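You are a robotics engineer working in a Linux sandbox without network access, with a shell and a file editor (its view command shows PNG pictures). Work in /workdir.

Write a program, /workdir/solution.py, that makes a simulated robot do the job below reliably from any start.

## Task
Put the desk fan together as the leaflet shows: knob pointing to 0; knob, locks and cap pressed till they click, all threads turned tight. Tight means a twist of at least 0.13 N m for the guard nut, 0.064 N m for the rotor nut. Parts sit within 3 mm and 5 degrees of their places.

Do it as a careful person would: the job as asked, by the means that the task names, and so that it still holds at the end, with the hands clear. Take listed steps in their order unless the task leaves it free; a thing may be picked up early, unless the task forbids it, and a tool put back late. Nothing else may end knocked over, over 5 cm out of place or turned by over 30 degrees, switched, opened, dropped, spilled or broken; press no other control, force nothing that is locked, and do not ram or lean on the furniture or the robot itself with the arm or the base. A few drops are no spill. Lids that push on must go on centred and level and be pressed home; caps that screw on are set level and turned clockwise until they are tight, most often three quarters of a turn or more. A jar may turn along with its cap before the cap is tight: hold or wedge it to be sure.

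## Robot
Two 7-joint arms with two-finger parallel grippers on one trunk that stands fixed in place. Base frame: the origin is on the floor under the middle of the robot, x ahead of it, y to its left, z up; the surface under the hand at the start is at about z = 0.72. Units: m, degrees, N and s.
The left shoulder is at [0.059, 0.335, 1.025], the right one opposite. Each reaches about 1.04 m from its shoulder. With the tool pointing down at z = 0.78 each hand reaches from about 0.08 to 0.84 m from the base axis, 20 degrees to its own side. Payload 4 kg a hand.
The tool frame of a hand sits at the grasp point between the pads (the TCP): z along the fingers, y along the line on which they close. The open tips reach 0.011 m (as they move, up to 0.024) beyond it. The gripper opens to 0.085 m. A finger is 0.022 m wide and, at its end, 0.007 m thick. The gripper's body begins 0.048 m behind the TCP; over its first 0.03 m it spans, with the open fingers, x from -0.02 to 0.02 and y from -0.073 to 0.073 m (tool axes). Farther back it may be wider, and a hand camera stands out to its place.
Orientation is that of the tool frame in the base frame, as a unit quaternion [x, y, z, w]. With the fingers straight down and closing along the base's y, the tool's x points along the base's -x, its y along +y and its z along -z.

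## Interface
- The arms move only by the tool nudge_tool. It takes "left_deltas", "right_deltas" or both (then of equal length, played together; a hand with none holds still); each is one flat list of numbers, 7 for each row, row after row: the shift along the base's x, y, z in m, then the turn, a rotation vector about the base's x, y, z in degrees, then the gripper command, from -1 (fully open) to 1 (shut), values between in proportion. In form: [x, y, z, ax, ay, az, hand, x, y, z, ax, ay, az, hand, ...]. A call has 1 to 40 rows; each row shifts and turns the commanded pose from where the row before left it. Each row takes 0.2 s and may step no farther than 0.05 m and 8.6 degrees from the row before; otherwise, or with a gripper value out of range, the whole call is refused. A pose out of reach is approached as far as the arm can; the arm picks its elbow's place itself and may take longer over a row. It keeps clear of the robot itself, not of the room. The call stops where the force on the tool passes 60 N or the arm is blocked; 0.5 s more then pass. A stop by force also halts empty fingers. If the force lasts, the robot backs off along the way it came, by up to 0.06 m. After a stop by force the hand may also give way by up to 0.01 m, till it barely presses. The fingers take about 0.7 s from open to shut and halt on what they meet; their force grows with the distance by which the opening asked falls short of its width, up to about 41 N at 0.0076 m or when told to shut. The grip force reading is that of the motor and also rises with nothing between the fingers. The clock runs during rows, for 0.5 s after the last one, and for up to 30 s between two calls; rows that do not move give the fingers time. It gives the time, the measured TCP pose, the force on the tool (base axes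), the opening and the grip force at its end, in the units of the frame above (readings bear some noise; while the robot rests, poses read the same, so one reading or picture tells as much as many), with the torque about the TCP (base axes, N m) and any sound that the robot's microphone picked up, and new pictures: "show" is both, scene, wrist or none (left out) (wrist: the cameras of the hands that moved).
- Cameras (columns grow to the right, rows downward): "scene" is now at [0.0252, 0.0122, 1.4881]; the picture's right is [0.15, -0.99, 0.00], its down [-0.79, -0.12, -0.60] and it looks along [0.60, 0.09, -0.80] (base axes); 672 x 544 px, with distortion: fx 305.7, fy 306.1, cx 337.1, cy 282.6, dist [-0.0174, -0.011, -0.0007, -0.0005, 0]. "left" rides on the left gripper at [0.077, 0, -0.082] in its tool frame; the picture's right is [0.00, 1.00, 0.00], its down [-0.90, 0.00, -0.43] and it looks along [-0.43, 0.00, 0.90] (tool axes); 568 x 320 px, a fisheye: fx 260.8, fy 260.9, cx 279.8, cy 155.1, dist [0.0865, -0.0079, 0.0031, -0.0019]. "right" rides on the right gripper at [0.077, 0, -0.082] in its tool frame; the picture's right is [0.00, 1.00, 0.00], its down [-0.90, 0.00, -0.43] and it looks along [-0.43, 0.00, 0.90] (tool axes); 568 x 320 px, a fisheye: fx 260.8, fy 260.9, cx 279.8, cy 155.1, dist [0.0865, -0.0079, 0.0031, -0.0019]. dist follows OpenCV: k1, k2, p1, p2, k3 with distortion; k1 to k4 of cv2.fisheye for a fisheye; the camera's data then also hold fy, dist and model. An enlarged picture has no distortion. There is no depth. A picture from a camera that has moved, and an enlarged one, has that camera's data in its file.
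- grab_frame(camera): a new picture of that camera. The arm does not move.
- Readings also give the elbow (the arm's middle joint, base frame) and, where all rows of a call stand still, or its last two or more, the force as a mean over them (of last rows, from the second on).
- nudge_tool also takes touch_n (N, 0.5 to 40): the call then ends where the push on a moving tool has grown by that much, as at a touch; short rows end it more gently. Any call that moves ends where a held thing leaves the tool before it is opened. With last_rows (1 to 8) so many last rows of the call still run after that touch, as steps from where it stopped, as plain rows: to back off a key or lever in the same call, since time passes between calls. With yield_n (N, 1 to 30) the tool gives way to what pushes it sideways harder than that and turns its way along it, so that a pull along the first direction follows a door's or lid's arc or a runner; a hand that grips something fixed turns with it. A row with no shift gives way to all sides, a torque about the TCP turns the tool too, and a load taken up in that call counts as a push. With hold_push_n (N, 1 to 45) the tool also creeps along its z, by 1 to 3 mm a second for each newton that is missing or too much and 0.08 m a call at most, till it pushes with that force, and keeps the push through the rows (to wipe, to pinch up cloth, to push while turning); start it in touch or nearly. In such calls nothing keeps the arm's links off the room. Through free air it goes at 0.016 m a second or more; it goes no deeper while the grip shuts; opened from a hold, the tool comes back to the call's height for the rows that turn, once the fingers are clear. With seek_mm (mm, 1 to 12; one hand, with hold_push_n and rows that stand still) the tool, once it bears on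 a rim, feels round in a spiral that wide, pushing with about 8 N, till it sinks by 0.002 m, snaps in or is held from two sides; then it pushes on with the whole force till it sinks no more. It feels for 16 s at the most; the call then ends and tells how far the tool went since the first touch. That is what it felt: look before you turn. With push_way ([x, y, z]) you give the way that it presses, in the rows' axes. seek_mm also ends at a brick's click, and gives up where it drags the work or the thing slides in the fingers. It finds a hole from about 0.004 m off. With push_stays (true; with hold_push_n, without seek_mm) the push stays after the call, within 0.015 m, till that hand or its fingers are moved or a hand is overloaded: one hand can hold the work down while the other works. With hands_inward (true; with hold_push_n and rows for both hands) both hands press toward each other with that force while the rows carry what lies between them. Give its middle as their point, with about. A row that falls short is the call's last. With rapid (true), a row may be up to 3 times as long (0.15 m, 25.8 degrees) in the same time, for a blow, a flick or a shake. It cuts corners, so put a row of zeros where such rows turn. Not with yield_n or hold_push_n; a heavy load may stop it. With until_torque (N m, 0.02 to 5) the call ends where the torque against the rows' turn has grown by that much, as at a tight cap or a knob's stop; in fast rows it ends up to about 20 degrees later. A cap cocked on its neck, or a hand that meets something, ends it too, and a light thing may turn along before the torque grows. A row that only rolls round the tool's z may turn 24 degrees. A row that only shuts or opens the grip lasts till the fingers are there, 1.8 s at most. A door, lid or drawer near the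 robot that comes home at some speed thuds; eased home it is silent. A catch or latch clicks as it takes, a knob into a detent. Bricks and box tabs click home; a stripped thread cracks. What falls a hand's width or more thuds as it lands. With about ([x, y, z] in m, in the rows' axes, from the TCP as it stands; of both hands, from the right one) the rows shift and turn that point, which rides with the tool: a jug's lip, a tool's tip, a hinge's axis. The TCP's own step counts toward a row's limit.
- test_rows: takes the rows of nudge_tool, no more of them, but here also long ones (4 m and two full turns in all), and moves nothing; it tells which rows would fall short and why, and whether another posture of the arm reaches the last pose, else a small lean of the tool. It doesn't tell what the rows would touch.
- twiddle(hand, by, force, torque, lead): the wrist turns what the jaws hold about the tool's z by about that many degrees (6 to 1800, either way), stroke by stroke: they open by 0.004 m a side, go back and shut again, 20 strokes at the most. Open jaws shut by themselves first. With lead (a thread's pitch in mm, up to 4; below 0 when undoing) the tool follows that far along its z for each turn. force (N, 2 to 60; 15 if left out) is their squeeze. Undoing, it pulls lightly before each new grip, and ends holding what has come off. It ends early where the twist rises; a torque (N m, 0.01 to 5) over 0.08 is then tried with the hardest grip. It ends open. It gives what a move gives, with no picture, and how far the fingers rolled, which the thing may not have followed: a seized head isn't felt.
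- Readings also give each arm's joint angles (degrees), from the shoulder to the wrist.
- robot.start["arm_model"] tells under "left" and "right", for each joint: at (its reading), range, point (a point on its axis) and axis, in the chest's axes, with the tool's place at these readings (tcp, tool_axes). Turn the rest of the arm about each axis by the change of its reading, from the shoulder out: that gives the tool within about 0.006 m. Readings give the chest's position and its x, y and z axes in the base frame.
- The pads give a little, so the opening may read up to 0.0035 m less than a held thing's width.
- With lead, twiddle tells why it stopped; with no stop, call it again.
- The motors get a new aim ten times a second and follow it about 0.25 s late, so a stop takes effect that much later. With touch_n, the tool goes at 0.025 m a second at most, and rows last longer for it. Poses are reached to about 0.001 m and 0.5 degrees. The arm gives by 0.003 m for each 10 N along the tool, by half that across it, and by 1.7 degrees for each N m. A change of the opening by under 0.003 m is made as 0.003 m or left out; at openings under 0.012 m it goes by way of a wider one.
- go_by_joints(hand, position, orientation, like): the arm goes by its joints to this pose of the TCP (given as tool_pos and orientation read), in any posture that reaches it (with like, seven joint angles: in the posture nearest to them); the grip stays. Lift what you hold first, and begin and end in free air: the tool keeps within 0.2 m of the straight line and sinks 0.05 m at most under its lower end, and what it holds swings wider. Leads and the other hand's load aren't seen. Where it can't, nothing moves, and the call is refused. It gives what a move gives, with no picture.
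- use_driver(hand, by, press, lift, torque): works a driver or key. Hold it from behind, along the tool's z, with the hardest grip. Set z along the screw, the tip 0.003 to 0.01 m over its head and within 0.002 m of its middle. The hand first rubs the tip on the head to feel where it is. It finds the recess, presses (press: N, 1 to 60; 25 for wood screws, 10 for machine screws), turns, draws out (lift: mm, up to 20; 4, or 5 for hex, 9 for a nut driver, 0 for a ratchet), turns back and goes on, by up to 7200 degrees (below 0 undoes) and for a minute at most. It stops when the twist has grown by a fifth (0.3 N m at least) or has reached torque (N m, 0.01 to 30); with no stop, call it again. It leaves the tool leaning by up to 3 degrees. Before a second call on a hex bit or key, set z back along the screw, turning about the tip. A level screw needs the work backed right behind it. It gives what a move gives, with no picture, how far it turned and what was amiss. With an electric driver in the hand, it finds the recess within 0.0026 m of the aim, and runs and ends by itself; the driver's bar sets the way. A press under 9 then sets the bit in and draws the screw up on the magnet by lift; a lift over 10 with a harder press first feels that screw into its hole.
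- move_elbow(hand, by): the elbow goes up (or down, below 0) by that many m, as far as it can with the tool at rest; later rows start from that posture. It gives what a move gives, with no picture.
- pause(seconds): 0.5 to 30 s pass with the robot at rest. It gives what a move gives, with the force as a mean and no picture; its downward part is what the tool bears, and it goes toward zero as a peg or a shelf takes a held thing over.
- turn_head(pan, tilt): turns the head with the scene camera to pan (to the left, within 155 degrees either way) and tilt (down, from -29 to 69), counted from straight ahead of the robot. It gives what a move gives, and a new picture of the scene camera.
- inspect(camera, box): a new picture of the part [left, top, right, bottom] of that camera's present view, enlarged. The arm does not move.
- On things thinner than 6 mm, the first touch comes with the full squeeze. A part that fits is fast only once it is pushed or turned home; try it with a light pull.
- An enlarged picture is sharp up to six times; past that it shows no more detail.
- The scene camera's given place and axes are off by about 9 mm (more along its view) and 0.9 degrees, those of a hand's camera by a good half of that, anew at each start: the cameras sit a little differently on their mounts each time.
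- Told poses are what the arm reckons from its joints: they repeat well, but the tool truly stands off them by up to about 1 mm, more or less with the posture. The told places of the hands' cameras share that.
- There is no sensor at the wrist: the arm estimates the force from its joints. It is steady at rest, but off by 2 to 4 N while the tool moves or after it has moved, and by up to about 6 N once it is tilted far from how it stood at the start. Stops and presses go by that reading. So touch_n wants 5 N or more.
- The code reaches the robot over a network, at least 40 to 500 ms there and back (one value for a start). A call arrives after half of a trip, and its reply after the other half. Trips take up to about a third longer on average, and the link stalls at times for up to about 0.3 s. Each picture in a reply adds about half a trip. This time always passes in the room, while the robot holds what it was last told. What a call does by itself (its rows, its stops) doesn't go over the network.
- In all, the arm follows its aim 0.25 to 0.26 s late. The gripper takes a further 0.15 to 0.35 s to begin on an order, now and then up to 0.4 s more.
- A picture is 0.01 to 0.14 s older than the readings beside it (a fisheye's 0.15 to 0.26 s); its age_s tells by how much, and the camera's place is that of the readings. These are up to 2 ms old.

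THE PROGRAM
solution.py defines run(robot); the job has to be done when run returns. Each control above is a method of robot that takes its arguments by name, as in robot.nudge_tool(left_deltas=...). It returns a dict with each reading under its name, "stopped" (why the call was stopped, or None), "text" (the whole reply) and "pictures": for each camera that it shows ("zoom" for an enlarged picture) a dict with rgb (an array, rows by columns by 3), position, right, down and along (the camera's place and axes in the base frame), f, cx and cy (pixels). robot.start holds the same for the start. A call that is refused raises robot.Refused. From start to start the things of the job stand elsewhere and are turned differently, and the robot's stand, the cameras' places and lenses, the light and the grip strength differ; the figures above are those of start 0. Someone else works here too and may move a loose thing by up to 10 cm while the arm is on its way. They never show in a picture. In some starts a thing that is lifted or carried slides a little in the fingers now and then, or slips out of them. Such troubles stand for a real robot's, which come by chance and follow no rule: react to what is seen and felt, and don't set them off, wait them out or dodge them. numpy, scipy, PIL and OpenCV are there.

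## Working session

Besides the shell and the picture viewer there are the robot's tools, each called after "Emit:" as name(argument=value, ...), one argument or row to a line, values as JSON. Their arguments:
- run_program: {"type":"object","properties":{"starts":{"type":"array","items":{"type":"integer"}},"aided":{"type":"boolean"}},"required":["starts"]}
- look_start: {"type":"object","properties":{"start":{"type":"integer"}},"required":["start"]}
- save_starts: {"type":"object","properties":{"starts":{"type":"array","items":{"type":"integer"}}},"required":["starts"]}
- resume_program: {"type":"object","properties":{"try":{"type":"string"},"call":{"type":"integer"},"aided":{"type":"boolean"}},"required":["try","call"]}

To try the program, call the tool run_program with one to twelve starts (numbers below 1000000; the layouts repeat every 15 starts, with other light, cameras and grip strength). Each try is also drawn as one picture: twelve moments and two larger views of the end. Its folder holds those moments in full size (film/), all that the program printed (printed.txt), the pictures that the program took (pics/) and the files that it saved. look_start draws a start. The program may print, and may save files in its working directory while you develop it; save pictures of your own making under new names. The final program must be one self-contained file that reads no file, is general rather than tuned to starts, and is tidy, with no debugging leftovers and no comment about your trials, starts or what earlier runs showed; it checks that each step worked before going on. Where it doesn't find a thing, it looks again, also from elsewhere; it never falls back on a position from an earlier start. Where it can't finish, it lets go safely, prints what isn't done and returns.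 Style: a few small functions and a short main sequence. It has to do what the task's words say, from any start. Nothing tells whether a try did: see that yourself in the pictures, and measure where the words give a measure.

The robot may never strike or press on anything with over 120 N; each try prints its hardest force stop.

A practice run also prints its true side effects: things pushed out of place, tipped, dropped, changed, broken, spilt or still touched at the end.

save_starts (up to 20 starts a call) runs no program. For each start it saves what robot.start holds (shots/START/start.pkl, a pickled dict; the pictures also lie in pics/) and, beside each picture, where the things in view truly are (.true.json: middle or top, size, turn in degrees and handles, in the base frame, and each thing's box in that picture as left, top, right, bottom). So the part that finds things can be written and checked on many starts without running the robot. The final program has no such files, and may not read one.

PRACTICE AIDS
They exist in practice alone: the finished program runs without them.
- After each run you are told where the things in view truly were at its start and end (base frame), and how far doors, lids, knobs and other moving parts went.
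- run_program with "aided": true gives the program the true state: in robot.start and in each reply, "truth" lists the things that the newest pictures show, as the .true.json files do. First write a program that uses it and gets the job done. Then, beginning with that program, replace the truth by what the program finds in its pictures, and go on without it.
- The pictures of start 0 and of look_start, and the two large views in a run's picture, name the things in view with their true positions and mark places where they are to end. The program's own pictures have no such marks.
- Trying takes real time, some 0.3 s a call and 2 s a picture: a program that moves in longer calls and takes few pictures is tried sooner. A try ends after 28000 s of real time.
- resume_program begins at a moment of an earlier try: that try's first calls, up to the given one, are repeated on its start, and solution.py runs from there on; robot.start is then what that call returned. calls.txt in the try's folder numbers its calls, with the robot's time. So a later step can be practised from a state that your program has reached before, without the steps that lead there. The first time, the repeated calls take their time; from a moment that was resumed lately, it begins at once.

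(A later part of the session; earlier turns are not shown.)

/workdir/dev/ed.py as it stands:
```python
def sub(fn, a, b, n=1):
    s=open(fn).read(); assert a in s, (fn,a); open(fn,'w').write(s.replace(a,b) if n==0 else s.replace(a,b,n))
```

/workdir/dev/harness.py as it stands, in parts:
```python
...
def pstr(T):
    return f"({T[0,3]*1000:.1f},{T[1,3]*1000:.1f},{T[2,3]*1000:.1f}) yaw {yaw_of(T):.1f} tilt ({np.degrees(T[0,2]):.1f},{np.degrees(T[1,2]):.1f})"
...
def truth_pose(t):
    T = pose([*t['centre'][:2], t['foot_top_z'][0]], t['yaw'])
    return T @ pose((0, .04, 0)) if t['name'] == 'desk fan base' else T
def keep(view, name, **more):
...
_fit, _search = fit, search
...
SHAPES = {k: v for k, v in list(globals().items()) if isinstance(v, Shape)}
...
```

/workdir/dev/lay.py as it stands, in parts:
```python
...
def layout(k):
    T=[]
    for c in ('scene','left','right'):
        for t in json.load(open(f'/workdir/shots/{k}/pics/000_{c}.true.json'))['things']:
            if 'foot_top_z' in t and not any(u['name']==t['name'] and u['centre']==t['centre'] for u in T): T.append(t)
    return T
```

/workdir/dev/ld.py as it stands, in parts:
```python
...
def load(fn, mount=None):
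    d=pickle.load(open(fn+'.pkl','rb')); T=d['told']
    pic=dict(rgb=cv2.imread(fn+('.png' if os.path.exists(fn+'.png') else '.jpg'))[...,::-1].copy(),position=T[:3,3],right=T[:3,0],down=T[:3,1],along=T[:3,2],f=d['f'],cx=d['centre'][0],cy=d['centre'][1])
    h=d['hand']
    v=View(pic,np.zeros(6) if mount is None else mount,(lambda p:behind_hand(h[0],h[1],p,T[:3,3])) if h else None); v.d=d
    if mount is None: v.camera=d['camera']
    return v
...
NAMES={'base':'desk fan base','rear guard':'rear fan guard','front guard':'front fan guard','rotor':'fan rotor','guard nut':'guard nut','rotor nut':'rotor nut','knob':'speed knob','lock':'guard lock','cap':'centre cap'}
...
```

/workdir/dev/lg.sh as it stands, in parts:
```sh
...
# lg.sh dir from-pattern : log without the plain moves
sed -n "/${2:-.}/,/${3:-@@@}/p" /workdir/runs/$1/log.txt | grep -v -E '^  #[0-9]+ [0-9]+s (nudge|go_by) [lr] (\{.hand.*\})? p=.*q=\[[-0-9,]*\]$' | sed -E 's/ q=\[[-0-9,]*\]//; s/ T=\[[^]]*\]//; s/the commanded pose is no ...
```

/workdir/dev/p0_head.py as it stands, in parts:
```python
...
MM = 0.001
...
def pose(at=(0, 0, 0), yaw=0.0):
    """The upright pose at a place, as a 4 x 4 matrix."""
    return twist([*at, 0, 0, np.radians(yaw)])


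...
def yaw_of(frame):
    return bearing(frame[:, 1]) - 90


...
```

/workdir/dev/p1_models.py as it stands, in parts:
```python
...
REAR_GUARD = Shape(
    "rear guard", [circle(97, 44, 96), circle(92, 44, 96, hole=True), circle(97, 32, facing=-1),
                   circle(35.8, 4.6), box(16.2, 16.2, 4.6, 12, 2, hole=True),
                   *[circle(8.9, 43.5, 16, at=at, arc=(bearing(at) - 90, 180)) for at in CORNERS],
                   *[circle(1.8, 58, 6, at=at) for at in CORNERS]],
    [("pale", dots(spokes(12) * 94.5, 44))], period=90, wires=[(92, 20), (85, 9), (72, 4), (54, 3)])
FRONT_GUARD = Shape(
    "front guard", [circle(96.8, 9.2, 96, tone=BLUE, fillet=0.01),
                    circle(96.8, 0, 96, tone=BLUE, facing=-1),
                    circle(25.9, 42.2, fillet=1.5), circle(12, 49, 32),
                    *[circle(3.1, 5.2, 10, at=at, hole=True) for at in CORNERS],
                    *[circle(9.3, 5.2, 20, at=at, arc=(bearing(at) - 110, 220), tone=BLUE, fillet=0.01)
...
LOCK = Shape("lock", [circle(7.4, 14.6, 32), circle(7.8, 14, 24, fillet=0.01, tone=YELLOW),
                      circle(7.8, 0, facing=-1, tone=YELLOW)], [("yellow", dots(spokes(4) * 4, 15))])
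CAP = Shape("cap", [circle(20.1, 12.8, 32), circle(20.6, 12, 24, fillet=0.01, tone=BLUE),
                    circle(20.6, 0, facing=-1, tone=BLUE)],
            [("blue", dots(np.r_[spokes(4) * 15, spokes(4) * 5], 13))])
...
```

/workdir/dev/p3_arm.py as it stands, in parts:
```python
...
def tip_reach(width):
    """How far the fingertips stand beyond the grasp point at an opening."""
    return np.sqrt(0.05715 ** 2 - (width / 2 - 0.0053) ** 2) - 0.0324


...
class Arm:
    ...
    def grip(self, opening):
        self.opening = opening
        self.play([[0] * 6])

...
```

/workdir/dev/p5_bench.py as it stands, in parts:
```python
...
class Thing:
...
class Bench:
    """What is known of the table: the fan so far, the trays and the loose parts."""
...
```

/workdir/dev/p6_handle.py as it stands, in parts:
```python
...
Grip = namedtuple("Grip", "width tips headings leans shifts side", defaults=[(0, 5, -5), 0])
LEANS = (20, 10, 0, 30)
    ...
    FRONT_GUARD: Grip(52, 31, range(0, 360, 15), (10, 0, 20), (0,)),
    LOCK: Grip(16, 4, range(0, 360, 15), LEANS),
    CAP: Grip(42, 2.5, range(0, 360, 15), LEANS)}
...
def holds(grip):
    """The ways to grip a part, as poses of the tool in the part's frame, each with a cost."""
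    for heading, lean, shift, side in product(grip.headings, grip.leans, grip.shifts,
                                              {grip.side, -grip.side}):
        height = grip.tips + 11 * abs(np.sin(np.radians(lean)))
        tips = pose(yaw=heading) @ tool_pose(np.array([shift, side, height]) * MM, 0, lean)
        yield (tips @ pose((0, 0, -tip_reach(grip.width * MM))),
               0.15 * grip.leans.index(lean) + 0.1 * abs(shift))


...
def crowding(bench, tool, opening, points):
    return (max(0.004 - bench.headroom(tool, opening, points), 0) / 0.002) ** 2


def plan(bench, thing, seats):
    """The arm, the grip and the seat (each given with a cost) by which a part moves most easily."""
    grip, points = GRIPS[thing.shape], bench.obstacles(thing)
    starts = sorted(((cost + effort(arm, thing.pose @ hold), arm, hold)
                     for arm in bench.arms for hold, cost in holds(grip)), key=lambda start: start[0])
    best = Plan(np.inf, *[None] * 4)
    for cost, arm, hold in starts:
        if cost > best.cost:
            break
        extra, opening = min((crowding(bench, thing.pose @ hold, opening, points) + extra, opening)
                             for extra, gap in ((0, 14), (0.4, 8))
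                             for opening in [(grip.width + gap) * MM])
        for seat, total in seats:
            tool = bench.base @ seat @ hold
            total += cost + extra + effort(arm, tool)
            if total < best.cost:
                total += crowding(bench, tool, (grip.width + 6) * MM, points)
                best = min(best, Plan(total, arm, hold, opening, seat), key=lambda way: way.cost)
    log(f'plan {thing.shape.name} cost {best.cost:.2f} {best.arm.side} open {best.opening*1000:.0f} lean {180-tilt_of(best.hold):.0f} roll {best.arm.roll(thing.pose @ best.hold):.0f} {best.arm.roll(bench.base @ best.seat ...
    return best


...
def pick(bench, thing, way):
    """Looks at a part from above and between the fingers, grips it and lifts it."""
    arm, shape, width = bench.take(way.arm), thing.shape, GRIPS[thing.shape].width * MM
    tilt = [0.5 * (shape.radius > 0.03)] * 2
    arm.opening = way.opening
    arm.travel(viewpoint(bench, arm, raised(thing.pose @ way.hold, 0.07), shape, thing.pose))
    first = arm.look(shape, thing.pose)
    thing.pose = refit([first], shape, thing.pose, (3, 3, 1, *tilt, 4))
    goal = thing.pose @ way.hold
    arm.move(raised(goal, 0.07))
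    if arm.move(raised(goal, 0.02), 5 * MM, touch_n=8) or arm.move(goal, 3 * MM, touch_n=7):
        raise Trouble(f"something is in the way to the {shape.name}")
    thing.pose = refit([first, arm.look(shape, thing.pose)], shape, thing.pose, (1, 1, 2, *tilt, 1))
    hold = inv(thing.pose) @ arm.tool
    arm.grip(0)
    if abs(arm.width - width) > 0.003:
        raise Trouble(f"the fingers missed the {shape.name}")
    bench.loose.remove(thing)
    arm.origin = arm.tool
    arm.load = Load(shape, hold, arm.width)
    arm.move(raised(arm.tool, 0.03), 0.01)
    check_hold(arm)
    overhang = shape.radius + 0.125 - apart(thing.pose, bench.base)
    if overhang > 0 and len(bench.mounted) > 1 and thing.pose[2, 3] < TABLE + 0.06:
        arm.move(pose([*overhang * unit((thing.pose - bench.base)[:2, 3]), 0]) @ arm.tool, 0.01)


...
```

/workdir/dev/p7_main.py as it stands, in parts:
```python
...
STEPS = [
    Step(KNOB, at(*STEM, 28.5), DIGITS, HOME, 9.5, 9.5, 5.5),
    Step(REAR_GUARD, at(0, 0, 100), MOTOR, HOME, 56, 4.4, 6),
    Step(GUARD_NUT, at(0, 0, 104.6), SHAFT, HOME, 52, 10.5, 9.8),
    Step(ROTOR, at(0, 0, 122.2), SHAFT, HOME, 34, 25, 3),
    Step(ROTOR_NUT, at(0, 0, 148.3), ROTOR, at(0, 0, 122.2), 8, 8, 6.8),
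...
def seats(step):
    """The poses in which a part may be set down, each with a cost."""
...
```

View /tmp/m.png

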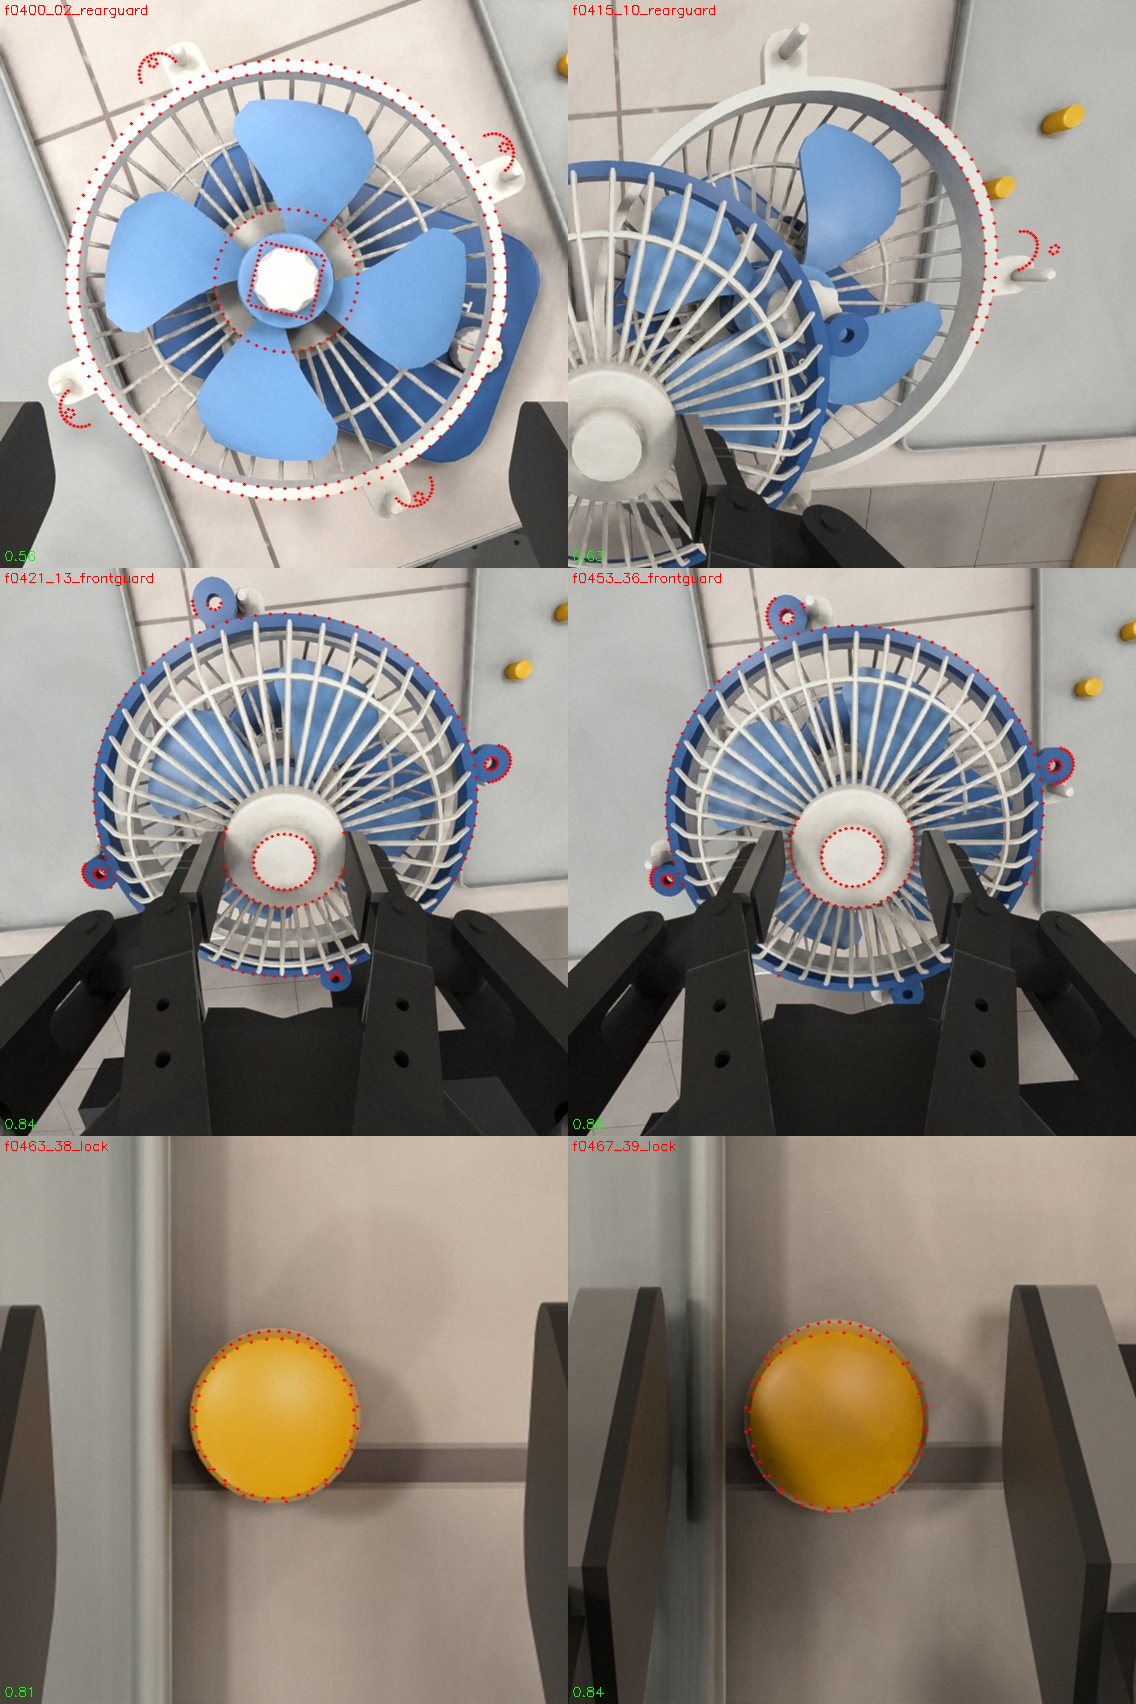

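```bash
cd /workdir/dev; cat e12.py; sed -n 1,95p /workdir/runs/018_start20/log.txt | sed -E 's/ q=\[[-0-9,]*\]//; s/np.float64//g' | cut -c1-170 | head -100; cat /workdir/runs/018_start20/printed.txt | tail -20
```

```text
def experiment(b):
    arm = b.arms[0]; target = b.base @ STEPS[4].seat
    tool = tool_pose(target[:3, 3] + UP * (0.005 + tip_reach(0.028)), bearing(target[:3, 3] - arm.shoulder))
    arm.opening = 0.042; arm.travel(raised(tool, 0.03)); arm.settle(tool)
    nut = fit([arm.look(ROTOR_NUT, target)], ROTOR_NUT, target, (1, 1, 1, 0, 0, 20)).pose
    tool = pose(tool[:3, 3] * 0) @ tool_pose([*nut[:2, 3], tool[2, 3]], heading_of(tool) + wrap(yaw_of(nut) - heading_of(tool), 45)); arm.settle(tool)
    arm.grip(0); guard = b.base @ b.mounted[1][1]
    for d in [0] + [-0.5] * 0 + [1] * 16 + [-1] * 3 + [-3] * 8 + [3] * 9:
        arm.play([[0, 0, 0, 0, 0, -d], [0] * 6, [0] * 6])
        nut = _fit([arm.look(ROTOR_NUT, nut)], ROTOR_NUT, nut, (1, 1, 0.5, 0, 0, 3)).pose
        guard = _fit([arm.view(nut[:3, 3] + unit(arm.tool[:3, 0]) * 0.03, 0.13)], REAR_GUARD, guard, (1, 1, 0.5, 0, 0, 2)).pose
        log(f"X {d} h {heading_of(arm.tool):.1f} T {arm.reply['left_wrist_torque'][2]} nut {yaw_of(nut):.1f} guard {yaw_of(guard):.1f} w {arm.width}")
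    arm.grip(0.042); b.find_fan(arm)
def run(robot):
    if robot.start.get('t', 0) > 0: b = resume(robot); experiment(b)
    else:
        robot = Spy(robot); SPY.append(robot)
        b = Bench(robot); b.survey(); save_state(b, 'survey')
    for k, step in list(enumerate(STEPS))[len(b.mounted):]:
        for attempt in range(3):
            try:
                put_on(b, step)
                break
            except Trouble as e:
                log('TROUBLE', e); print(k, e, 'call', b.robot.n)
                recover(b)
                b.find_fan(b.nearest(b.base[:3, 3]))
                for t in [t for t in b.loose if t.shape is step.shape and t.pose[2, 3] < TABLE + 0.01][:1]: b.overview(t.pose[:3, 3])
        else: return
        save_state(b, f's{k}')
    b.take(None); print('done')
resumed ((0.001799999999999885), '/workdir/runs/017_start20/state_s4.pkl')
  #280 869s nudge l  p=[606.1,129.8,969.7] h=-20.7 F=[-0.3,0.4,1.4] T=[-0.07,-0.02,-0.19] w=42.1 g=0.0
  #281 870s nudge l  p=[606.2,129.8,927.5] h=-20.7 F=[0.4,-0.5,1.2] T=[-0.02,-0.05,-0.1] w=42.1 g=0.2
  #282 871s nudge l  p=[606.5,129.5,897.1] h=-20.2 F=[0.0,0.1,1.2] T=[0.05,-0.05,0.04] w=42.1 g=0.1
fit f0283_01_rotornut 0.81 (606.9,128.9,867.7) yaw -13.8 tilt (0.0,0.0) moved [0.6, -0.8, -0.6] 19.5
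  #284 873s nudge l  p=[606.5,128.9,897.4] h=-13.8 F=[-0.4,0.0,1.3] T=[0.01,-0.14,-0.09] w=42.1 g=0.2
  #285 874s nudge l  p=[607.0,129.8,897.7] h=-13.8 F=[-0.8,1.4,1.7] T=[0.23,-0.08,-0.1] w=26.9 g=44.8
  #286 876s nudge l  p=[607.0,129.8,897.7] h=-13.8 F=[-0.8,1.4,1.7] T=[0.25,-0.07,-0.1] w=26.9 g=45.2
X 0 h -13.8 T -0.1 nut -13.7 guard -33.2 w 0.0269
  #289 878s nudge l  p=[607.0,129.7,897.7] h=-14.5 F=[-1.1,2.3,1.6] T=[0.05,-0.15,0.01] w=26.9 g=45.2
X 1 h -14.5 T 0.01 nut -14.3 guard -33.3 w 0.0269
  #292 880s nudge l  p=[607.0,129.7,897.7] h=-15.9 F=[-0.3,2.3,1.3] T=[0.12,-0.04,0.04] w=26.9 g=44.6
X 1 h -15.9 T 0.04 nut -15.4 guard -33.3 w 0.0269
  #295 882s nudge l  p=[607.0,129.7,897.7] h=-16.4 F=[-0.8,2.4,0.9] T=[0.07,-0.09,0.04] w=26.9 g=44.9
X 1 h -16.4 T 0.04 nut -16.2 guard -33.3 w 0.0269
  #298 885s nudge l  p=[607.0,129.7,897.7] h=-17.7 F=[-1.0,2.1,1.6] T=[0.17,-0.08,-0.04] w=26.9 g=44.5
X 1 h -17.7 T -0.04 nut -17.4 guard -33.3 w 0.0269
  #301 887s nudge l  p=[607.0,129.7,897.6] h=-18.4 F=[-0.6,2.1,1.1] T=[0.12,-0.07,-0.04] w=26.9 g=45.2
X 1 h -18.4 T -0.04 nut -18.2 guard -33.3 w 0.0269
  #304 889s nudge l  p=[607.1,129.5,897.7] h=-19.0 F=[-0.1,2.4,1.0] T=[0.0,-0.05,0.22] w=26.9 g=45.2
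X 1 h -19.0 T 0.22 nut -18.7 guard -33.4 w 0.0269
  #307 891s nudge l  p=[607.2,128.8,897.6] h=-20.1 F=[1.1,2.2,0.9] T=[-0.22,-0.19,0.15] w=27.3 g=45.0
X 1 h -20.1 T 0.15 nut -19.2 guard -33.8 w 0.0273
  #310 894s nudge l  p=[607.0,128.7,897.6] h=-21.0 F=[2.9,1.3,0.8] T=[-0.22,-0.13,0.24] w=27.3 g=44.9
X 1 h -21.0 T 0.24 nut -19.5 guard -34.1 w 0.0273
  #313 896s nudge l  p=[607.0,128.6,897.6] h=-22.1 F=[1.3,1.5,1.2] T=[-0.3,-0.02,0.3] w=27.3 g=44.9
X 1 h -22.1 T 0.3 nut -19.5 guard -34.2 w 0.0273
  #316 898s nudge l  p=[607.2,128.6,897.6] h=-22.8 F=[0.8,0.5,1.5] T=[-0.24,0.01,0.43] w=27.3 g=44.4
X 1 h -22.8 T 0.43 nut -19.9 guard -34.5 w 0.0273
  #319 900s nudge l  p=[607.2,128.5,897.6] h=-24.0 F=[0.5,0.0,1.4] T=[-0.08,-0.08,0.44] w=27.3 g=44.6
X 1 h -24.0 T 0.44 nut -20.4 guard -35.1 w 0.0273
  #322 903s nudge l  p=[607.2,128.6,897.6] h=-24.8 F=[0.1,-0.5,1.0] T=[0.1,-0.13,0.33] w=27.3 g=44.9
X 1 h -24.8 T 0.33 nut -20.9 guard -35.7 w 0.0273
  #325 905s nudge l  p=[607.0,128.6,897.5] h=-26.0 F=[0.2,-0.4,0.7] T=[0.04,-0.05,0.2] w=27.7 g=44.5
X 1 h -26.0 T 0.2 nut -21.6 guard -36.3 w 0.0277
  #328 907s nudge l  p=[607.1,128.7,897.5] h=-26.7 F=[0.4,-0.2,1.1] T=[-0.06,0.07,0.47] w=27.7 g=44.7
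X 1 h -26.7 T 0.47 nut -22.1 guard -36.7 w 0.0277
  #331 909s nudge l  p=[607.1,128.5,897.5] h=-28.2 F=[0.6,-0.4,1.3] T=[-0.1,0.0,0.37] w=27.7 g=44.7
X 1 h -28.2 T 0.37 nut -23.0 guard -37.8 w 0.0277
  #334 912s nudge l  p=[607.2,128.4,897.5] h=-28.8 F=[0.7,0.0,1.7] T=[-0.12,0.05,0.44] w=27.7 g=44.9
X 1 h -28.8 T 0.44 nut -23.4 guard -38.1 w 0.0277
  #337 914s nudge l  p=[607.1,128.4,897.5] h=-28.8 F=[3.8,0.3,1.5] T=[-0.27,0.27,0.02] w=27.7 g=44.7
X -1 h -28.8 T 0.02 nut -23.4 guard -38.1 w 0.0277
  #340 916s nudge l  p=[607.2,128.4,897.5] h=-28.2 F=[1.6,1.4,1.3] T=[-0.32,0.26,-0.15] w=27.7 g=44.9
X -1 h -28.2 T -0.15 nut -23.0 guard -38.0 w 0.0277
  #343 918s nudge l  p=[607.1,128.4,897.5] h=-27.1 F=[1.7,0.9,1.4] T=[-0.32,0.05,-0.11] w=27.7 g=44.9
X -1 h -27.1 T -0.11 nut -23.0 guard -38.0 w 0.0277
  #346 920s nudge l  p=[607.1,128.4,897.5] h=-24.1 F=[0.9,0.9,1.5] T=[-0.43,0.14,-0.09] w=27.3 g=44.8
X -3 h -24.1 T -0.09 nut -21.3 guard -38.0 w 0.0273
  #349 923s nudge l  p=[607.1,128.4,897.5] h=-21.0 F=[0.1,0.0,1.4] T=[-0.03,-0.26,-0.11] w=27.3 g=45.0
X -3 h -21.0 T -0.11 nut -19.0 guard -38.1 w 0.0273
  #352 925s nudge l  p=[607.2,128.4,897.5] h=-18.3 F=[0.4,0.0,0.9] T=[-0.14,-0.08,-0.08] w=27.3 g=45.1
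X -3 h -18.3 T -0.08 nut -16.7 guard -38.1 w 0.0273
  #355 927s nudge l  p=[607.0,128.5,897.5] h=-15.2 F=[0.8,0.1,0.8] T=[0.01,-0.02,-0.26] w=27.3 g=44.7
X -3 h -15.2 T -0.26 nut -14.1 guard -38.0 w 0.0273
  #358 930s nudge l  p=[607.0,128.4,897.5] h=-12.2 F=[0.1,-0.1,0.8] T=[0.09,0.0,0.05] w=27.3 g=44.8
X -3 h -12.2 T 0.05 nut -11.3 guard -38.0 w 0.0273
  #361 932s nudge l  p=[607.0,128.4,897.5] h=-9.1 F=[0.9,-0.3,1.0] T=[0.1,0.06,0.02] w=27.3 g=45.0
X -3 h -9.1 T 0.02 nut -8.2 guard -38.0 w 0.0273
  #364 934s nudge l  p=[607.0,128.4,897.5] h=-6.3 F=[0.0,0.2,1.6] T=[-0.09,0.02,0.01] w=27.3 g=44.6
X -3 h -6.3 T 0.01 nut -5.4 guard -38.0 w 0.0273
  #367 936s nudge l  p=[607.0,128.4,897.5] h=-3.2 F=[-0.2,0.2,0.4] T=[-0.16,-0.08,0.11] w=27.3 g=44.4
X -3 h -3.2 T 0.11 nut -2.4 guard -38.0 w 0.0273
  #370 938s nudge l  p=[607.0,128.4,897.5] h=-5.6 F=[0.0,0.6,1.0] T=[-0.22,-0.1,-0.02] w=27.3 g=44.8
X 3 h -5.6 T -0.02 nut -3.8 guard -38.0 w 0.0273
  #373 941s nudge l  p=[607.0,128.4,897.5] h=-9.1 F=[-0.4,0.6,1.0] T=[-0.03,-0.18,-0.11] w=27.3 g=44.5
X 3 h -9.1 T -0.11 nut -6.9 guard -38.0 w 0.0273
  #376 943s nudge l  p=[607.0,128.4,897.5] h=-11.8 F=[-0.4,-0.3,0.7] T=[0.17,0.0,0.0] w=27.3 g=44.8
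X 3 h -11.8 T 0.0 nut -9.6 guard -38.0 w 0.0273
  #379 945s nudge l  p=[607.0,128.4,897.5] h=-14.7 F=[-0.4,0.7,0.7] T=[0.01,0.0,-0.06] w=27.3 g=44.9
X 3 h -14.7 T -0.06 nut -12.5 guard -38.0 w 0.0273
  #382 947s nudge l  p=[607.0,128.4,897.5] h=-17.7 F=[0.1,0.1,2.0] T=[0.13,-0.06,0.0] w=27.3 g=44.2
X 3 h -17.7 T 0.0 nut -15.4 guard -38.1 w 0.0273
  #385 950s nudge l  p=[607.0,128.4,897.5] h=-20.6 F=[-0.3,-0.1,1.4] T=[0.0,-0.15,0.01] w=27.3 g=44.5
X 3 h -20.6 T 0.01 nut -18.4 guard -38.1 w 0.0273
  #388 952s nudge l  p=[607.0,128.4,897.5] h=-23.8 F=[-0.4,0.1,1.7] T=[-0.02,-0.16,0.11] w=27.3 g=44.3
X 3 h -23.8 T 0.11 nut -21.4 guard -38.1 w 0.0273
  #391 954s nudge l  p=[607.1,128.5,897.4] h=-25.9 F=[0.0,0.2,1.3] T=[-0.04,-0.15,0.59] w=27.3 g=45.5
X 3 h -25.9 T 0.59 nut -23.5 guard -38.5 w 0.0273
  #394 956s nudge l  p=[607.3,128.2,897.1] h=-29.1 F=[0.4,-0.6,0.5] T=[-0.22,-0.09,0.65] w=27.3 g=44.4
X 3 h -29.1 T 0.65 nut -25.3 guard -40.2 w 0.0273
  #397 958s nudge l  p=[607.2,128.9,898.0] h=-29.8 F=[-0.2,0.2,0.5] T=[-0.06,-0.04,0.06] w=42.5 g=0.1
  #398 960s nudge l  p=[607.0,128.8,969.3] h=-29.8 F=[-0.7,-0.2,2.1] T=[0.1,-0.19,-0.11] w=85.0 g=0.1
  #399 962s nudge l  p=[575.0,141.4,1045.6] h=-20.5 F=[-0.2,0.0,0.3] T=[0.03,0.01,-0.1] w=85.0 g=0.0
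fit f0400_02_rearguard 0.56 (607.2,127.8,820.0) yaw -34.1 tilt (0.0,0.0) moved [0.9, -1.9, 0.0] -0.8
plan front guard cost 0.02 left open 66 lean 10 roll -14 17 strain 0.00 0.00 room 71.1 16.1 seat yaw 90
  #401 966s nudge l  p=[551.3,-167.8,969.6] h=-60.4 F=[-0.5,-0.6,1.9] T=[0.09,-0.19,0.11] w=66.3 g=0.0
  #402 968s nudge l  p=[551.3,-167.8,847.4] h=-60.0 F=[0.3,0.6,0.1] T=[0.04,-0.07,-0.06] w=66.3 g=0.1
fit f0403_03_frontguard 0.88 (552.2,-170.8,724.4) yaw 0.1 tilt (0.0,-0.2) moved [-0.4, 0.0, 0.1] 0.1
  #404 969s nudge l  p=[550.1,-167.8,847.2] h=-59.9 F=[1.2,-0.2,0.7] T=[0.03,0.04,0.03] w=66.3 g=0.1
  #405 972s nudge l {'touch_n': 8} p=[549.8,-167.7,798.3] h=-59.9 F=[0.9,-0.1,2.3] T=[0.14,0.02,-0.19] w=66.3 g=0.0
  #406 975s nudge l {'touch_n': 7} p=[550.7,-168.3,778.1] h=-59.9 F=[-0.1,-0.1,2.9] T=[0.04,-0.03,0.17] w=66.3 g=0.0
fit f0407_04_frontguard 0.84 (552.3,-171.0,724.5) yaw 0.1 tilt (0.0,-0.2) moved [0.0, -0.1, 0.1] -0.0
  #408 977s nudge l  p=[550.3,-167.3,778.3] h=-59.9 F=[-0.1,-0.5,1.7] T=[0.13,-0.02,0.06] w=50.7 g=44.3
  #409 979s nudge l  p=[551.2,-167.3,808.4] h=-59.9 F=[0.8,-0.4,-1.2] T=[-0.06,0.01,-0.18] w=50.7 g=44.2
6 the part slipped out of the fingers call 472
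6 the lock is not where it was call 486
6 the lock does not sit well in the fingers call 506
```

```bash
cd /workdir/dev; cat lay.py; ls /workdir/shots | tr '\n' ' '; nproc
```

```text
exec(open('/workdir/dev/ld.py').read())
import json
def layout(k):
    T=[]
    for c in ('scene','left','right'):
        for t in json.load(open(f'/workdir/shots/{k}/pics/000_{c}.true.json'))['things']:
            if 'foot_top_z' in t and not any(u['name']==t['name'] and u['centre']==t['centre'] for u in T): T.append(t)
    return T
0 1 10 11 12 13 14 2 3 4 5 6 7 8 9 2
```

```bash
cd /workdir/dev; python3 - <<'E'
from ed import sub
f='p6_handle.py'
sub(f,'''    LOCK: Grip(16, 4, range(0, 360, 15), LEANS),''','''    LOCK: Grip(16, 4, range(0, 360, 10), (*LEANS, 40), (0, 4, -4, 7, -7)),''')
sub(f,'''        yield (tips @ pose((0, 0, -tip_reach(grip.width * MM))),
               0.15 * grip.leans.index(lean) + 0.1 * abs(shift))''','''        if height - shift * np.tan(np.radians(lean)) < grip.tips + 6:
            yield (tips @ pose((0, 0, -tip_reach(grip.width * MM))),
                   0.15 * grip.leans.index(lean) + 0.1 * abs(shift))''')
sub(f,'''        extra, opening = min((crowding(bench, thing.pose @ hold, opening, points) + extra, opening)
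                             for extra, gap in ((0, 14), (0.4, 8))
                             for opening in [(grip.width + gap) * MM])
''','''        tight = partial(crowding, bench, thing.pose @ hold, points=points)
        extra, opening = min((tight(opening) + extra, opening) for extra, gap in ((0, 14), (0.4, 8))
                             for opening in [(grip.width + gap) * MM])
        extra += tight(grip.width * MM)
''')
sub(f,'''    if abs(arm.width - width) > 0.003:''','''    if not -3.5 * MM < arm.width - width < 1.2 * MM:''')
E
cat > /tmp/pl.py <<'E'
exec(open('/workdir/dev/lay.py').read())
import sys
log=lambda *a: OUT.append(a[0])
BY={v:SHAPES[k.upper().replace(' ','_')] for k,v in NAMES.items()}
def bench_of(k):
    class R: pass
    r=R(); r.start=pickle.load(open(f'/workdir/shots/{k}/start.pkl','rb')); r.start.setdefault('text','')
    b=Bench(r)
    for t in layout(k):
        if t['name']=='desk fan base': b.base=truth_pose(t)
        elif 'tray' in t['name']: b.trays.append(truth_pose(t))
        elif t['name'] in BY: b.loose.append(Thing(BY[t['name']],truth_pose(t)))
    return b
if __name__=='__main__':
  for k in map(int,sys.argv[1:]):
    b=bench_of(k); print('---',k,pstr(b.base),len(b.loose),len(b.trays))
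    for step in STEPS:
        OUT=[]; th=[t for t in b.loose if t.shape is step.shape]
        if not th: continue
        t0=time.time()
        if step.shape in (LOCK,CAP):
            w=plan(b,th[0],seats(step)); print(np.round(th[0].pose[:2,3]*1000),OUT[0][5:],f'{time.time()-t0:.1f}s')
        b.loose.remove(th[0]); b.mounted.append((step.shape,step.seat))
E
cd /tmp; python3 -c "
exec(open('/workdir/dev/lay.py').read())
print([(t['name'],t['centre'],t['yaw']) for t in layout(0)])"; (python3 /tmp/pl.py 0 1 2 3 4 5 6 7 > /tmp/pl0.txt &) ; python3 /tmp/pl.py 8 9 10 11 12 13 14 > /tmp/pl1.txt; sleep 20; cat /tmp/pl0.txt /tmp/pl1.txt | sed 's/ tilt.*//; s/ seat yaw [-0-9]*//'
```

```text
[('desk fan base', [0.557, 0.124, 0.798], -91.0), ('rear fan guard', [0.486, 0.361, 0.753], -86.0), ('fan rotor', [0.681, 0.409, 0.737], -41.0), ('front fan guard', [0.502, -0.17, 0.748], -90.0), ('speed knob', [0.725, -0.125, 0.732], -90.0), ('guard nut', [0.644, 0.283, 0.731], -86.0), ('rotor nut', [0.719, 0.288, 0.732], -86.0), ('guard lock', [0.625, -0.089, 0.731], -94.0), ('guard lock', [0.644, -0.198, 0.731], -29.0), ('guard lock', [0.687, -0.278, 0.731], -84.0), ('guard lock', [0.629, -0.248, 0.731], 120.0), ('centre cap', [0.744, -0.213, 0.73], 90.0), ('rotor draining tray', [0.574, 0.367, 0.726], -86.0), ('guard draining tray', [0.59, -0.17, 0.726], -90.0)]
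--- 0 (597.0,123.3,720.0) yaw -91.0
[625. -89.] lock cost 0.42 left open 30 lean 20 roll 3 -21 strain 0.00 0.00 room 8.9 4.1 4.7s
[ 644. -198.] lock cost 0.99 left open 30 lean 20 roll 13 57 strain 0.41 0.00 room 13.5 4.1 4.3s
[ 687. -278.] lock cost 1.54 right open 30 lean 30 roll -90 -66 strain 0.34 0.18 room 5.2 3.9 4.2s
[ 629. -248.] lock cost 0.00 right open 30 lean 20 roll -9 4 strain 0.00 0.00 room 10.7 4.5 0.3s
[ 744. -213.] cap cost 0.41 right open 56 lean 20 roll 5 4 strain 0.00 0.00 room 14.2 2.7 0.3s
--- 1 (591.1,93.9,720.0) yaw -3.0
[ 636. -356.] lock cost 1.69 right open 30 lean 30 roll -83 -2 strain 0.26 0.00 room 5.4 3.4 4.4s
[ 731. -203.] lock cost 0.67 right open 30 lean 30 roll 9 -67 strain 0.00 0.08 room 16.3 3.9 4.0s
[ 697. -248.] lock cost 0.00 right open 30 lean 20 roll -8 4 strain 0.00 0.00 room 4.2 4.5 0.3s
[ 694. -283.] lock cost 1.06 right open 30 lean 30 roll -8 68 strain 0.00 0.10 room 21.6 3.1 7.4s
[ 778. -296.] cap cost 0.41 right open 56 lean 20 roll -3 3 strain 0.00 0.00 room 6.0 2.7 0.3s
--- 2 (535.0,19.7,720.0) yaw 89.0
[ 740. -218.] lock cost 0.64 right open 30 lean 20 roll -15 -89 strain 0.00 0.32 room 14.2 3.5 3.9s
[ 679. -172.] lock cost 0.00 right open 30 lean 20 roll 2 9 strain 0.00 0.00 room 10.5 4.5 0.3s
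[ 671. -227.] lock cost 0.68 right open 30 lean 20 roll -6 -73 strain 0.00 0.15 room 24.1 4.1 5.7s
[ 731. -163.] lock cost 0.40 right open 30 lean 20 roll -2 6 strain 0.00 0.00 room 21.3 4.1 1.8s
[ 808. -249.] cap cost 0.41 right open 56 lean 20 roll 3 7 strain 0.00 0.00 room 8.4 2.7 0.2s
--- 3 (564.0,9.0,720.0) yaw 77.0
[ 676. -285.] lock cost 0.74 right open 30 lean 30 roll -9 -73 strain 0.00 0.15 room 16.1 3.9 6.5s
[ 627. -246.] lock cost 0.01 right open 30 lean 20 roll 12 -3 strain 0.00 0.00 room 25.3 4.5 0.3s
[ 629. -315.] lock cost 0.68 right open 30 lean 30 roll 6 69 strain 0.00 0.10 room 20.9 3.9 5.7s
[ 661. -409.] lock cost 0.74 right open 30 lean 20 roll -66 -2 strain 0.07 0.00 room 3.3 4.1 2.1s
[ 725. -310.] cap cost 0.36 right open 56 lean 10 roll -2 -2 strain 0.00 0.00 room 22.6 3.1 0.6s
--- 4 (554.9,119.2,720.0) yaw -94.0
[ 679. -126.] lock cost 0.44 left open 30 lean 20 roll -3 -21 strain 0.05 0.00 room 5.9 4.1 3.6s
[ 617. -192.] lock cost 0.55 left open 30 lean 20 roll -12 56 strain 0.00 0.00 room 18.8 4.1 2.6s
[ 671. -167.] lock cost 0.30 left open 30 lean 20 roll -5 -32 strain 0.30 0.00 room 32.0 4.5 1.5s
[ 625. -239.] lock cost 0.00 right open 30 lean 20 roll 6 -2 strain 0.00 0.00 room 7.2 4.5 0.3s
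[ 688. -249.] cap cost 0.76 right open 56 lean 10 roll 79 -1 strain 0.21 0.00 room 6.8 3.1 0.8s
--- 5 (606.2,129.9,720.0) yaw -32.0
[673. -93.] lock cost 0.44 left open 30 lean 20 roll -11 29 strain 0.00 0.00 room 10.8 4.1 2.3s
[ 756. -300.] lock cost 5.31 right open 30 lean 40 roll 79 56 strain 0.46 0.43 room 2.1 2.3 4.7s
[ 615. -304.] lock cost 0.72 right open 30 lean 20 roll 89 -37 strain 0.32 0.00 room 3.7 3.5 1.4s
[ 718. -133.] lock cost 0.37 right open 30 lean 20 roll 13 66 strain 0.00 0.07 room 34.1 3.5 1.3s
[ 796. -242.] cap cost 0.41 right open 56 lean 20 roll -4 3 strain 0.00 0.00 room 8.0 2.7 0.2s
--- 6 (603.0,52.0,720.0) yaw -77.0
[ 626. -232.] lock cost 0.85 left open 30 lean 30 roll -7 -4 strain 0.00 0.00 room 13.2 4.5 5.9s
[ 635. -272.] lock cost 0.84 left open 30 lean 30 roll -4 -75 strain 0.16 0.17 room 12.1 3.9 2.5s
[ 674. -202.] lock cost 0.34 right open 30 lean 20 roll 1 -77 strain 0.00 0.19 room 26.3 4.5 1.5s
[ 644. -306.] lock cost 0.03 right open 30 lean 20 roll -2 27 strain 0.00 0.00 room 10.3 4.5 0.3s
[ 740. -256.] cap cost 0.37 right open 56 lean 10 roll -8 8 strain 0.00 0.00 room 9.8 3.1 0.3s
--- 7 (608.6,2.0,720.0) yaw -182.0
[ 700. -139.] lock cost 0.02 right open 30 lean 20 roll 13 14 strain 0.00 0.00 room 6.3 4.5 0.4s
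[ 727. -205.] lock cost 0.80 right open 30 lean 20 roll 15 -65 strain 0.00 0.05 room 36.7 3.3 6.1s
[ 717. -351.] lock cost 1.65 right open 30 lean 20 roll -84 10 strain 0.26 0.09 room 3.0 4.3 3.4s
[ 700. -301.] lock cost 0.53 right open 30 lean 20 roll -13 -84 strain 0.00 0.26 room 9.8 3.5 3.2s
[ 784. -294.] cap cost 0.41 right open 56 lean 20 roll 6 -4 strain 0.00 0.00 room 5.0 2.7 0.3s
--- 8 (552.9,-20.6,720.0) yaw -10.0
[ 625. -453.] lock cost 0.96 right open 30 lean 20 roll -71 2 strain 0.13 0.00 room 3.9 4.3 3.0s
[ 692. -246.] lock cost 0.69 right open 30 lean 30 roll 3 -69 strain 0.00 0.10 room 14.5 3.9 6.4s
[ 621. -314.] lock cost 0.00 right open 30 lean 20 roll 1 3 strain 0.00 0.00 room 12.8 4.5 0.3s
[ 626. -366.] lock cost 0.75 right open 30 lean 30 roll -13 74 strain 0.00 0.15 room 30.8 3.9 7.8s
[ 761. -382.] cap cost 0.41 right open 56 lean 20 roll -5 3 strain 0.00 0.00 room 6.0 2.7 0.2s
--- 9 (601.1,18.7,720.0) yaw -102.0
[ 609. -192.] lock cost 0.43 left open 30 lean 20 roll 11 -23 strain 0.00 0.00 room 6.9 4.1 4.5s
[ 583. -269.] lock cost 0.61 right open 30 lean 20 roll 2 -0 strain 0.00 0.08 room 12.1 4.1 2.5s
[ 661. -268.] lock cost 0.70 right open 30 lean 30 roll -1 -71 strain 0.00 0.12 room 32.2 3.9 5.7s
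[ 586. -222.] lock cost 0.00 right open 30 lean 20 roll -2 -0 strain 0.00 0.00 room 30.0 4.5 0.3s
[ 706. -358.] cap cost 0.76 right open 56 lean 20 roll -38 -0 strain 0.00 0.00 room 4.2 3.4 0.8s
--- 10 (567.1,-11.8,720.0) yaw -266.0
[ 691. -268.] lock cost 0.44 right open 30 lean 20 roll 3 -79 strain 0.00 0.22 room 18.3 3.5 2.4s
[ 723. -316.] lock cost 0.02 right open 30 lean 20 roll 1 20 strain 0.00 0.00 room 30.7 4.5 0.3s
[ 731. -245.] lock cost 0.60 right open 30 lean 20 roll -14 -65 strain 0.00 0.05 room 10.3 4.1 4.1s
[ 695. -426.] lock cost 0.87 right open 30 lean 20 roll -84 14 strain 0.27 0.00 room 5.2 4.1 2.5s
[ 788. -413.] cap cost 0.54 right open 56 lean 20 roll -48 -14 strain 0.04 0.00 room 4.8 2.7 0.4s
--- 11 (513.8,-22.8,720.0) yaw -136.0
[ 581. -405.] lock cost 1.03 right open 30 lean 20 roll 99 60 strain 0.43 0.01 room 5.0 3.5 3.3s
[ 670. -251.] lock cost 0.45 right open 30 lean 20 roll -12 -30 strain 0.00 0.00 room 21.8 4.1 3.7s
[ 660. -378.] lock cost 1.65 right open 30 lean 30 roll -82 47 strain 0.24 0.00 room 3.6 4.5 4.8s
[ 650. -351.] lock cost 0.09 right open 30 lean 20 roll 2 -44 strain 0.00 0.00 room 10.5 4.5 0.4s
[ 725. -310.] cap cost 0.35 right open 56 lean 10 roll -2 -6 strain 0.00 0.00 room 22.6 3.1 0.5s
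--- 12 (554.2,80.4,720.0) yaw -247.0
[737. -88.] lock cost 0.27 right open 30 lean 20 roll 12 -72 strain 0.00 0.13 room 5.0 4.5 0.9s
[ 737. -135.] lock cost 0.05 right open 30 lean 20 roll -3 34 strain 0.00 0.00 room 6.3 4.5 0.4s
[ 759. -168.] lock cost 0.74 right open 30 lean 20 roll 13 -50 strain 0.00 0.00 room 12.6 3.3 3.0s
[ 724. -275.] lock cost 1.21 right open 30 lean 20 roll 78 9 strain 0.20 0.00 room 4.0 3.5 3.2s
[ 731. -214.] cap cost 0.36 right open 56 lean 10 roll -5 13 strain 0.00 0.00 room 25.2 3.1 0.5s
--- 13 (604.0,119.0,720.0) yaw 0.0
[ 677. -105.] lock cost 0.59 left open 30 lean 20 roll 26 58 strain 0.02 0.00 room 4.2 4.1 3.5s
[ 674. -140.] lock cost 0.06 left open 30 lean 20 roll -0 -29 strain 0.05 0.00 room 19.9 4.5 0.6s
[ 650. -197.] lock cost 0.01 right open 30 lean 20 roll -13 6 strain 0.00 0.00 room 27.8 4.5 0.3s
[ 638. -267.] lock cost 1.07 left open 30 lean 30 roll -8 -25 strain 0.23 0.00 room 3.6 3.7 4.8s
[ 707. -266.] cap cost 0.77 right open 56 lean 20 roll 79 5 strain 0.21 0.00 room 4.5 2.7 0.7s
--- 14 (580.4,76.5,720.0) yaw -126.0
[ 629. -300.] lock cost 1.30 right open 30 lean 20 roll 90 55 strain 0.33 0.00 room 3.3 4.4 3.6s
[ 650. -143.] lock cost 0.44 left open 30 lean 20 roll 9 30 strain 0.00 0.00 room 16.0 4.1 2.6s
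[ 650. -197.] lock cost 0.51 left open 30 lean 30 roll 12 -35 strain 0.00 0.00 room 16.0 3.9 2.9s
[ 650. -251.] lock cost 0.06 right open 30 lean 20 roll -8 -35 strain 0.00 0.00 room 10.5 4.5 0.4s
[ 716. -264.] cap cost 0.67 right open 56 lean 10 roll 76 1 strain 0.18 0.00 room 5.9 3.1 0.8s
```

```bash
cd /tmp; cat > t.py <<'E'
exec(open('/workdir/dev/ld.py').read())
v=load('/workdir/runs/018_start20/v0400'); g=pose((.6072,.1278,.82),-34.1)
t0=time.time()
for turn in range(-44,45,4):
    f=_fit([v],REAR_GUARD,g@pose(yaw=turn),(1,1,0.5,0,0,2),starts=12); print(turn,round(f.score,2),round(yaw_of(f.pose),1),end=' | ')
print(time.time()-t0)
v=load('/workdir/runs/018_start20/v0457'); g=pose((.607,.127,.864),-34.1)
for turn in range(-44,45,4):
    f=_fit([v],FRONT_GUARD,g@pose(yaw=turn),(1,1,0.5,0,0,2),starts=12); print(turn,round(f.score,2),round(yaw_of(f.pose),1),end=' | ')
E
python3 t.py
```

```text
-44 0.56 -78.8 | -40 0.56 -75.8 | -36 0.57 -70.3 | -32 0.57 -66.3 | -28 0.56 -63.0 | -24 0.56 -58.5 | -20 0.54 -53.8 | -16 0.55 -49.5 | -12 0.58 -45.0 | -8 0.69 -40.2 | -4 0.69 -40.2 | 0 0.58 -35.3 | 4 0.57 -30.9 | 8 0.55 -26.6 | 12 0.56 -21.0 | 16 0.56 -17.9 | 20 0.57 -13.5 | 24 0.58 -10.2 | 28 0.56 -7.0 | 32 0.59 -1.3 | 36 0.59 0.5 | 40 0.56 4.4 | 44 0.56 10.9 | 0.48782968521118164
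-44 0.52 -77.4 | -40 0.52 -75.0 | -36 0.51 -71.1 | -32 0.53 -66.4 | -28 0.51 -62.4 | -24 0.51 -58.9 | -20 0.5 -54.2 | -16 0.51 -50.4 | -12 0.52 -46.8 | -8 0.56 -40.5 | -4 0.83 -33.9 | 0 0.83 -33.9 | 4 0.83 -33.9 | 8 0.56 -27.3 | 12 0.52 -22.9 | 16 0.52 -18.3 | 20 0.52 -14.7 | 24 0.52 -10.0 | 28 0.52 -6.0 | 32 0.51 -1.6 | 36 0.5 2.6 | 40 0.51 6.1 | 44 0.52 10.3 | 
```

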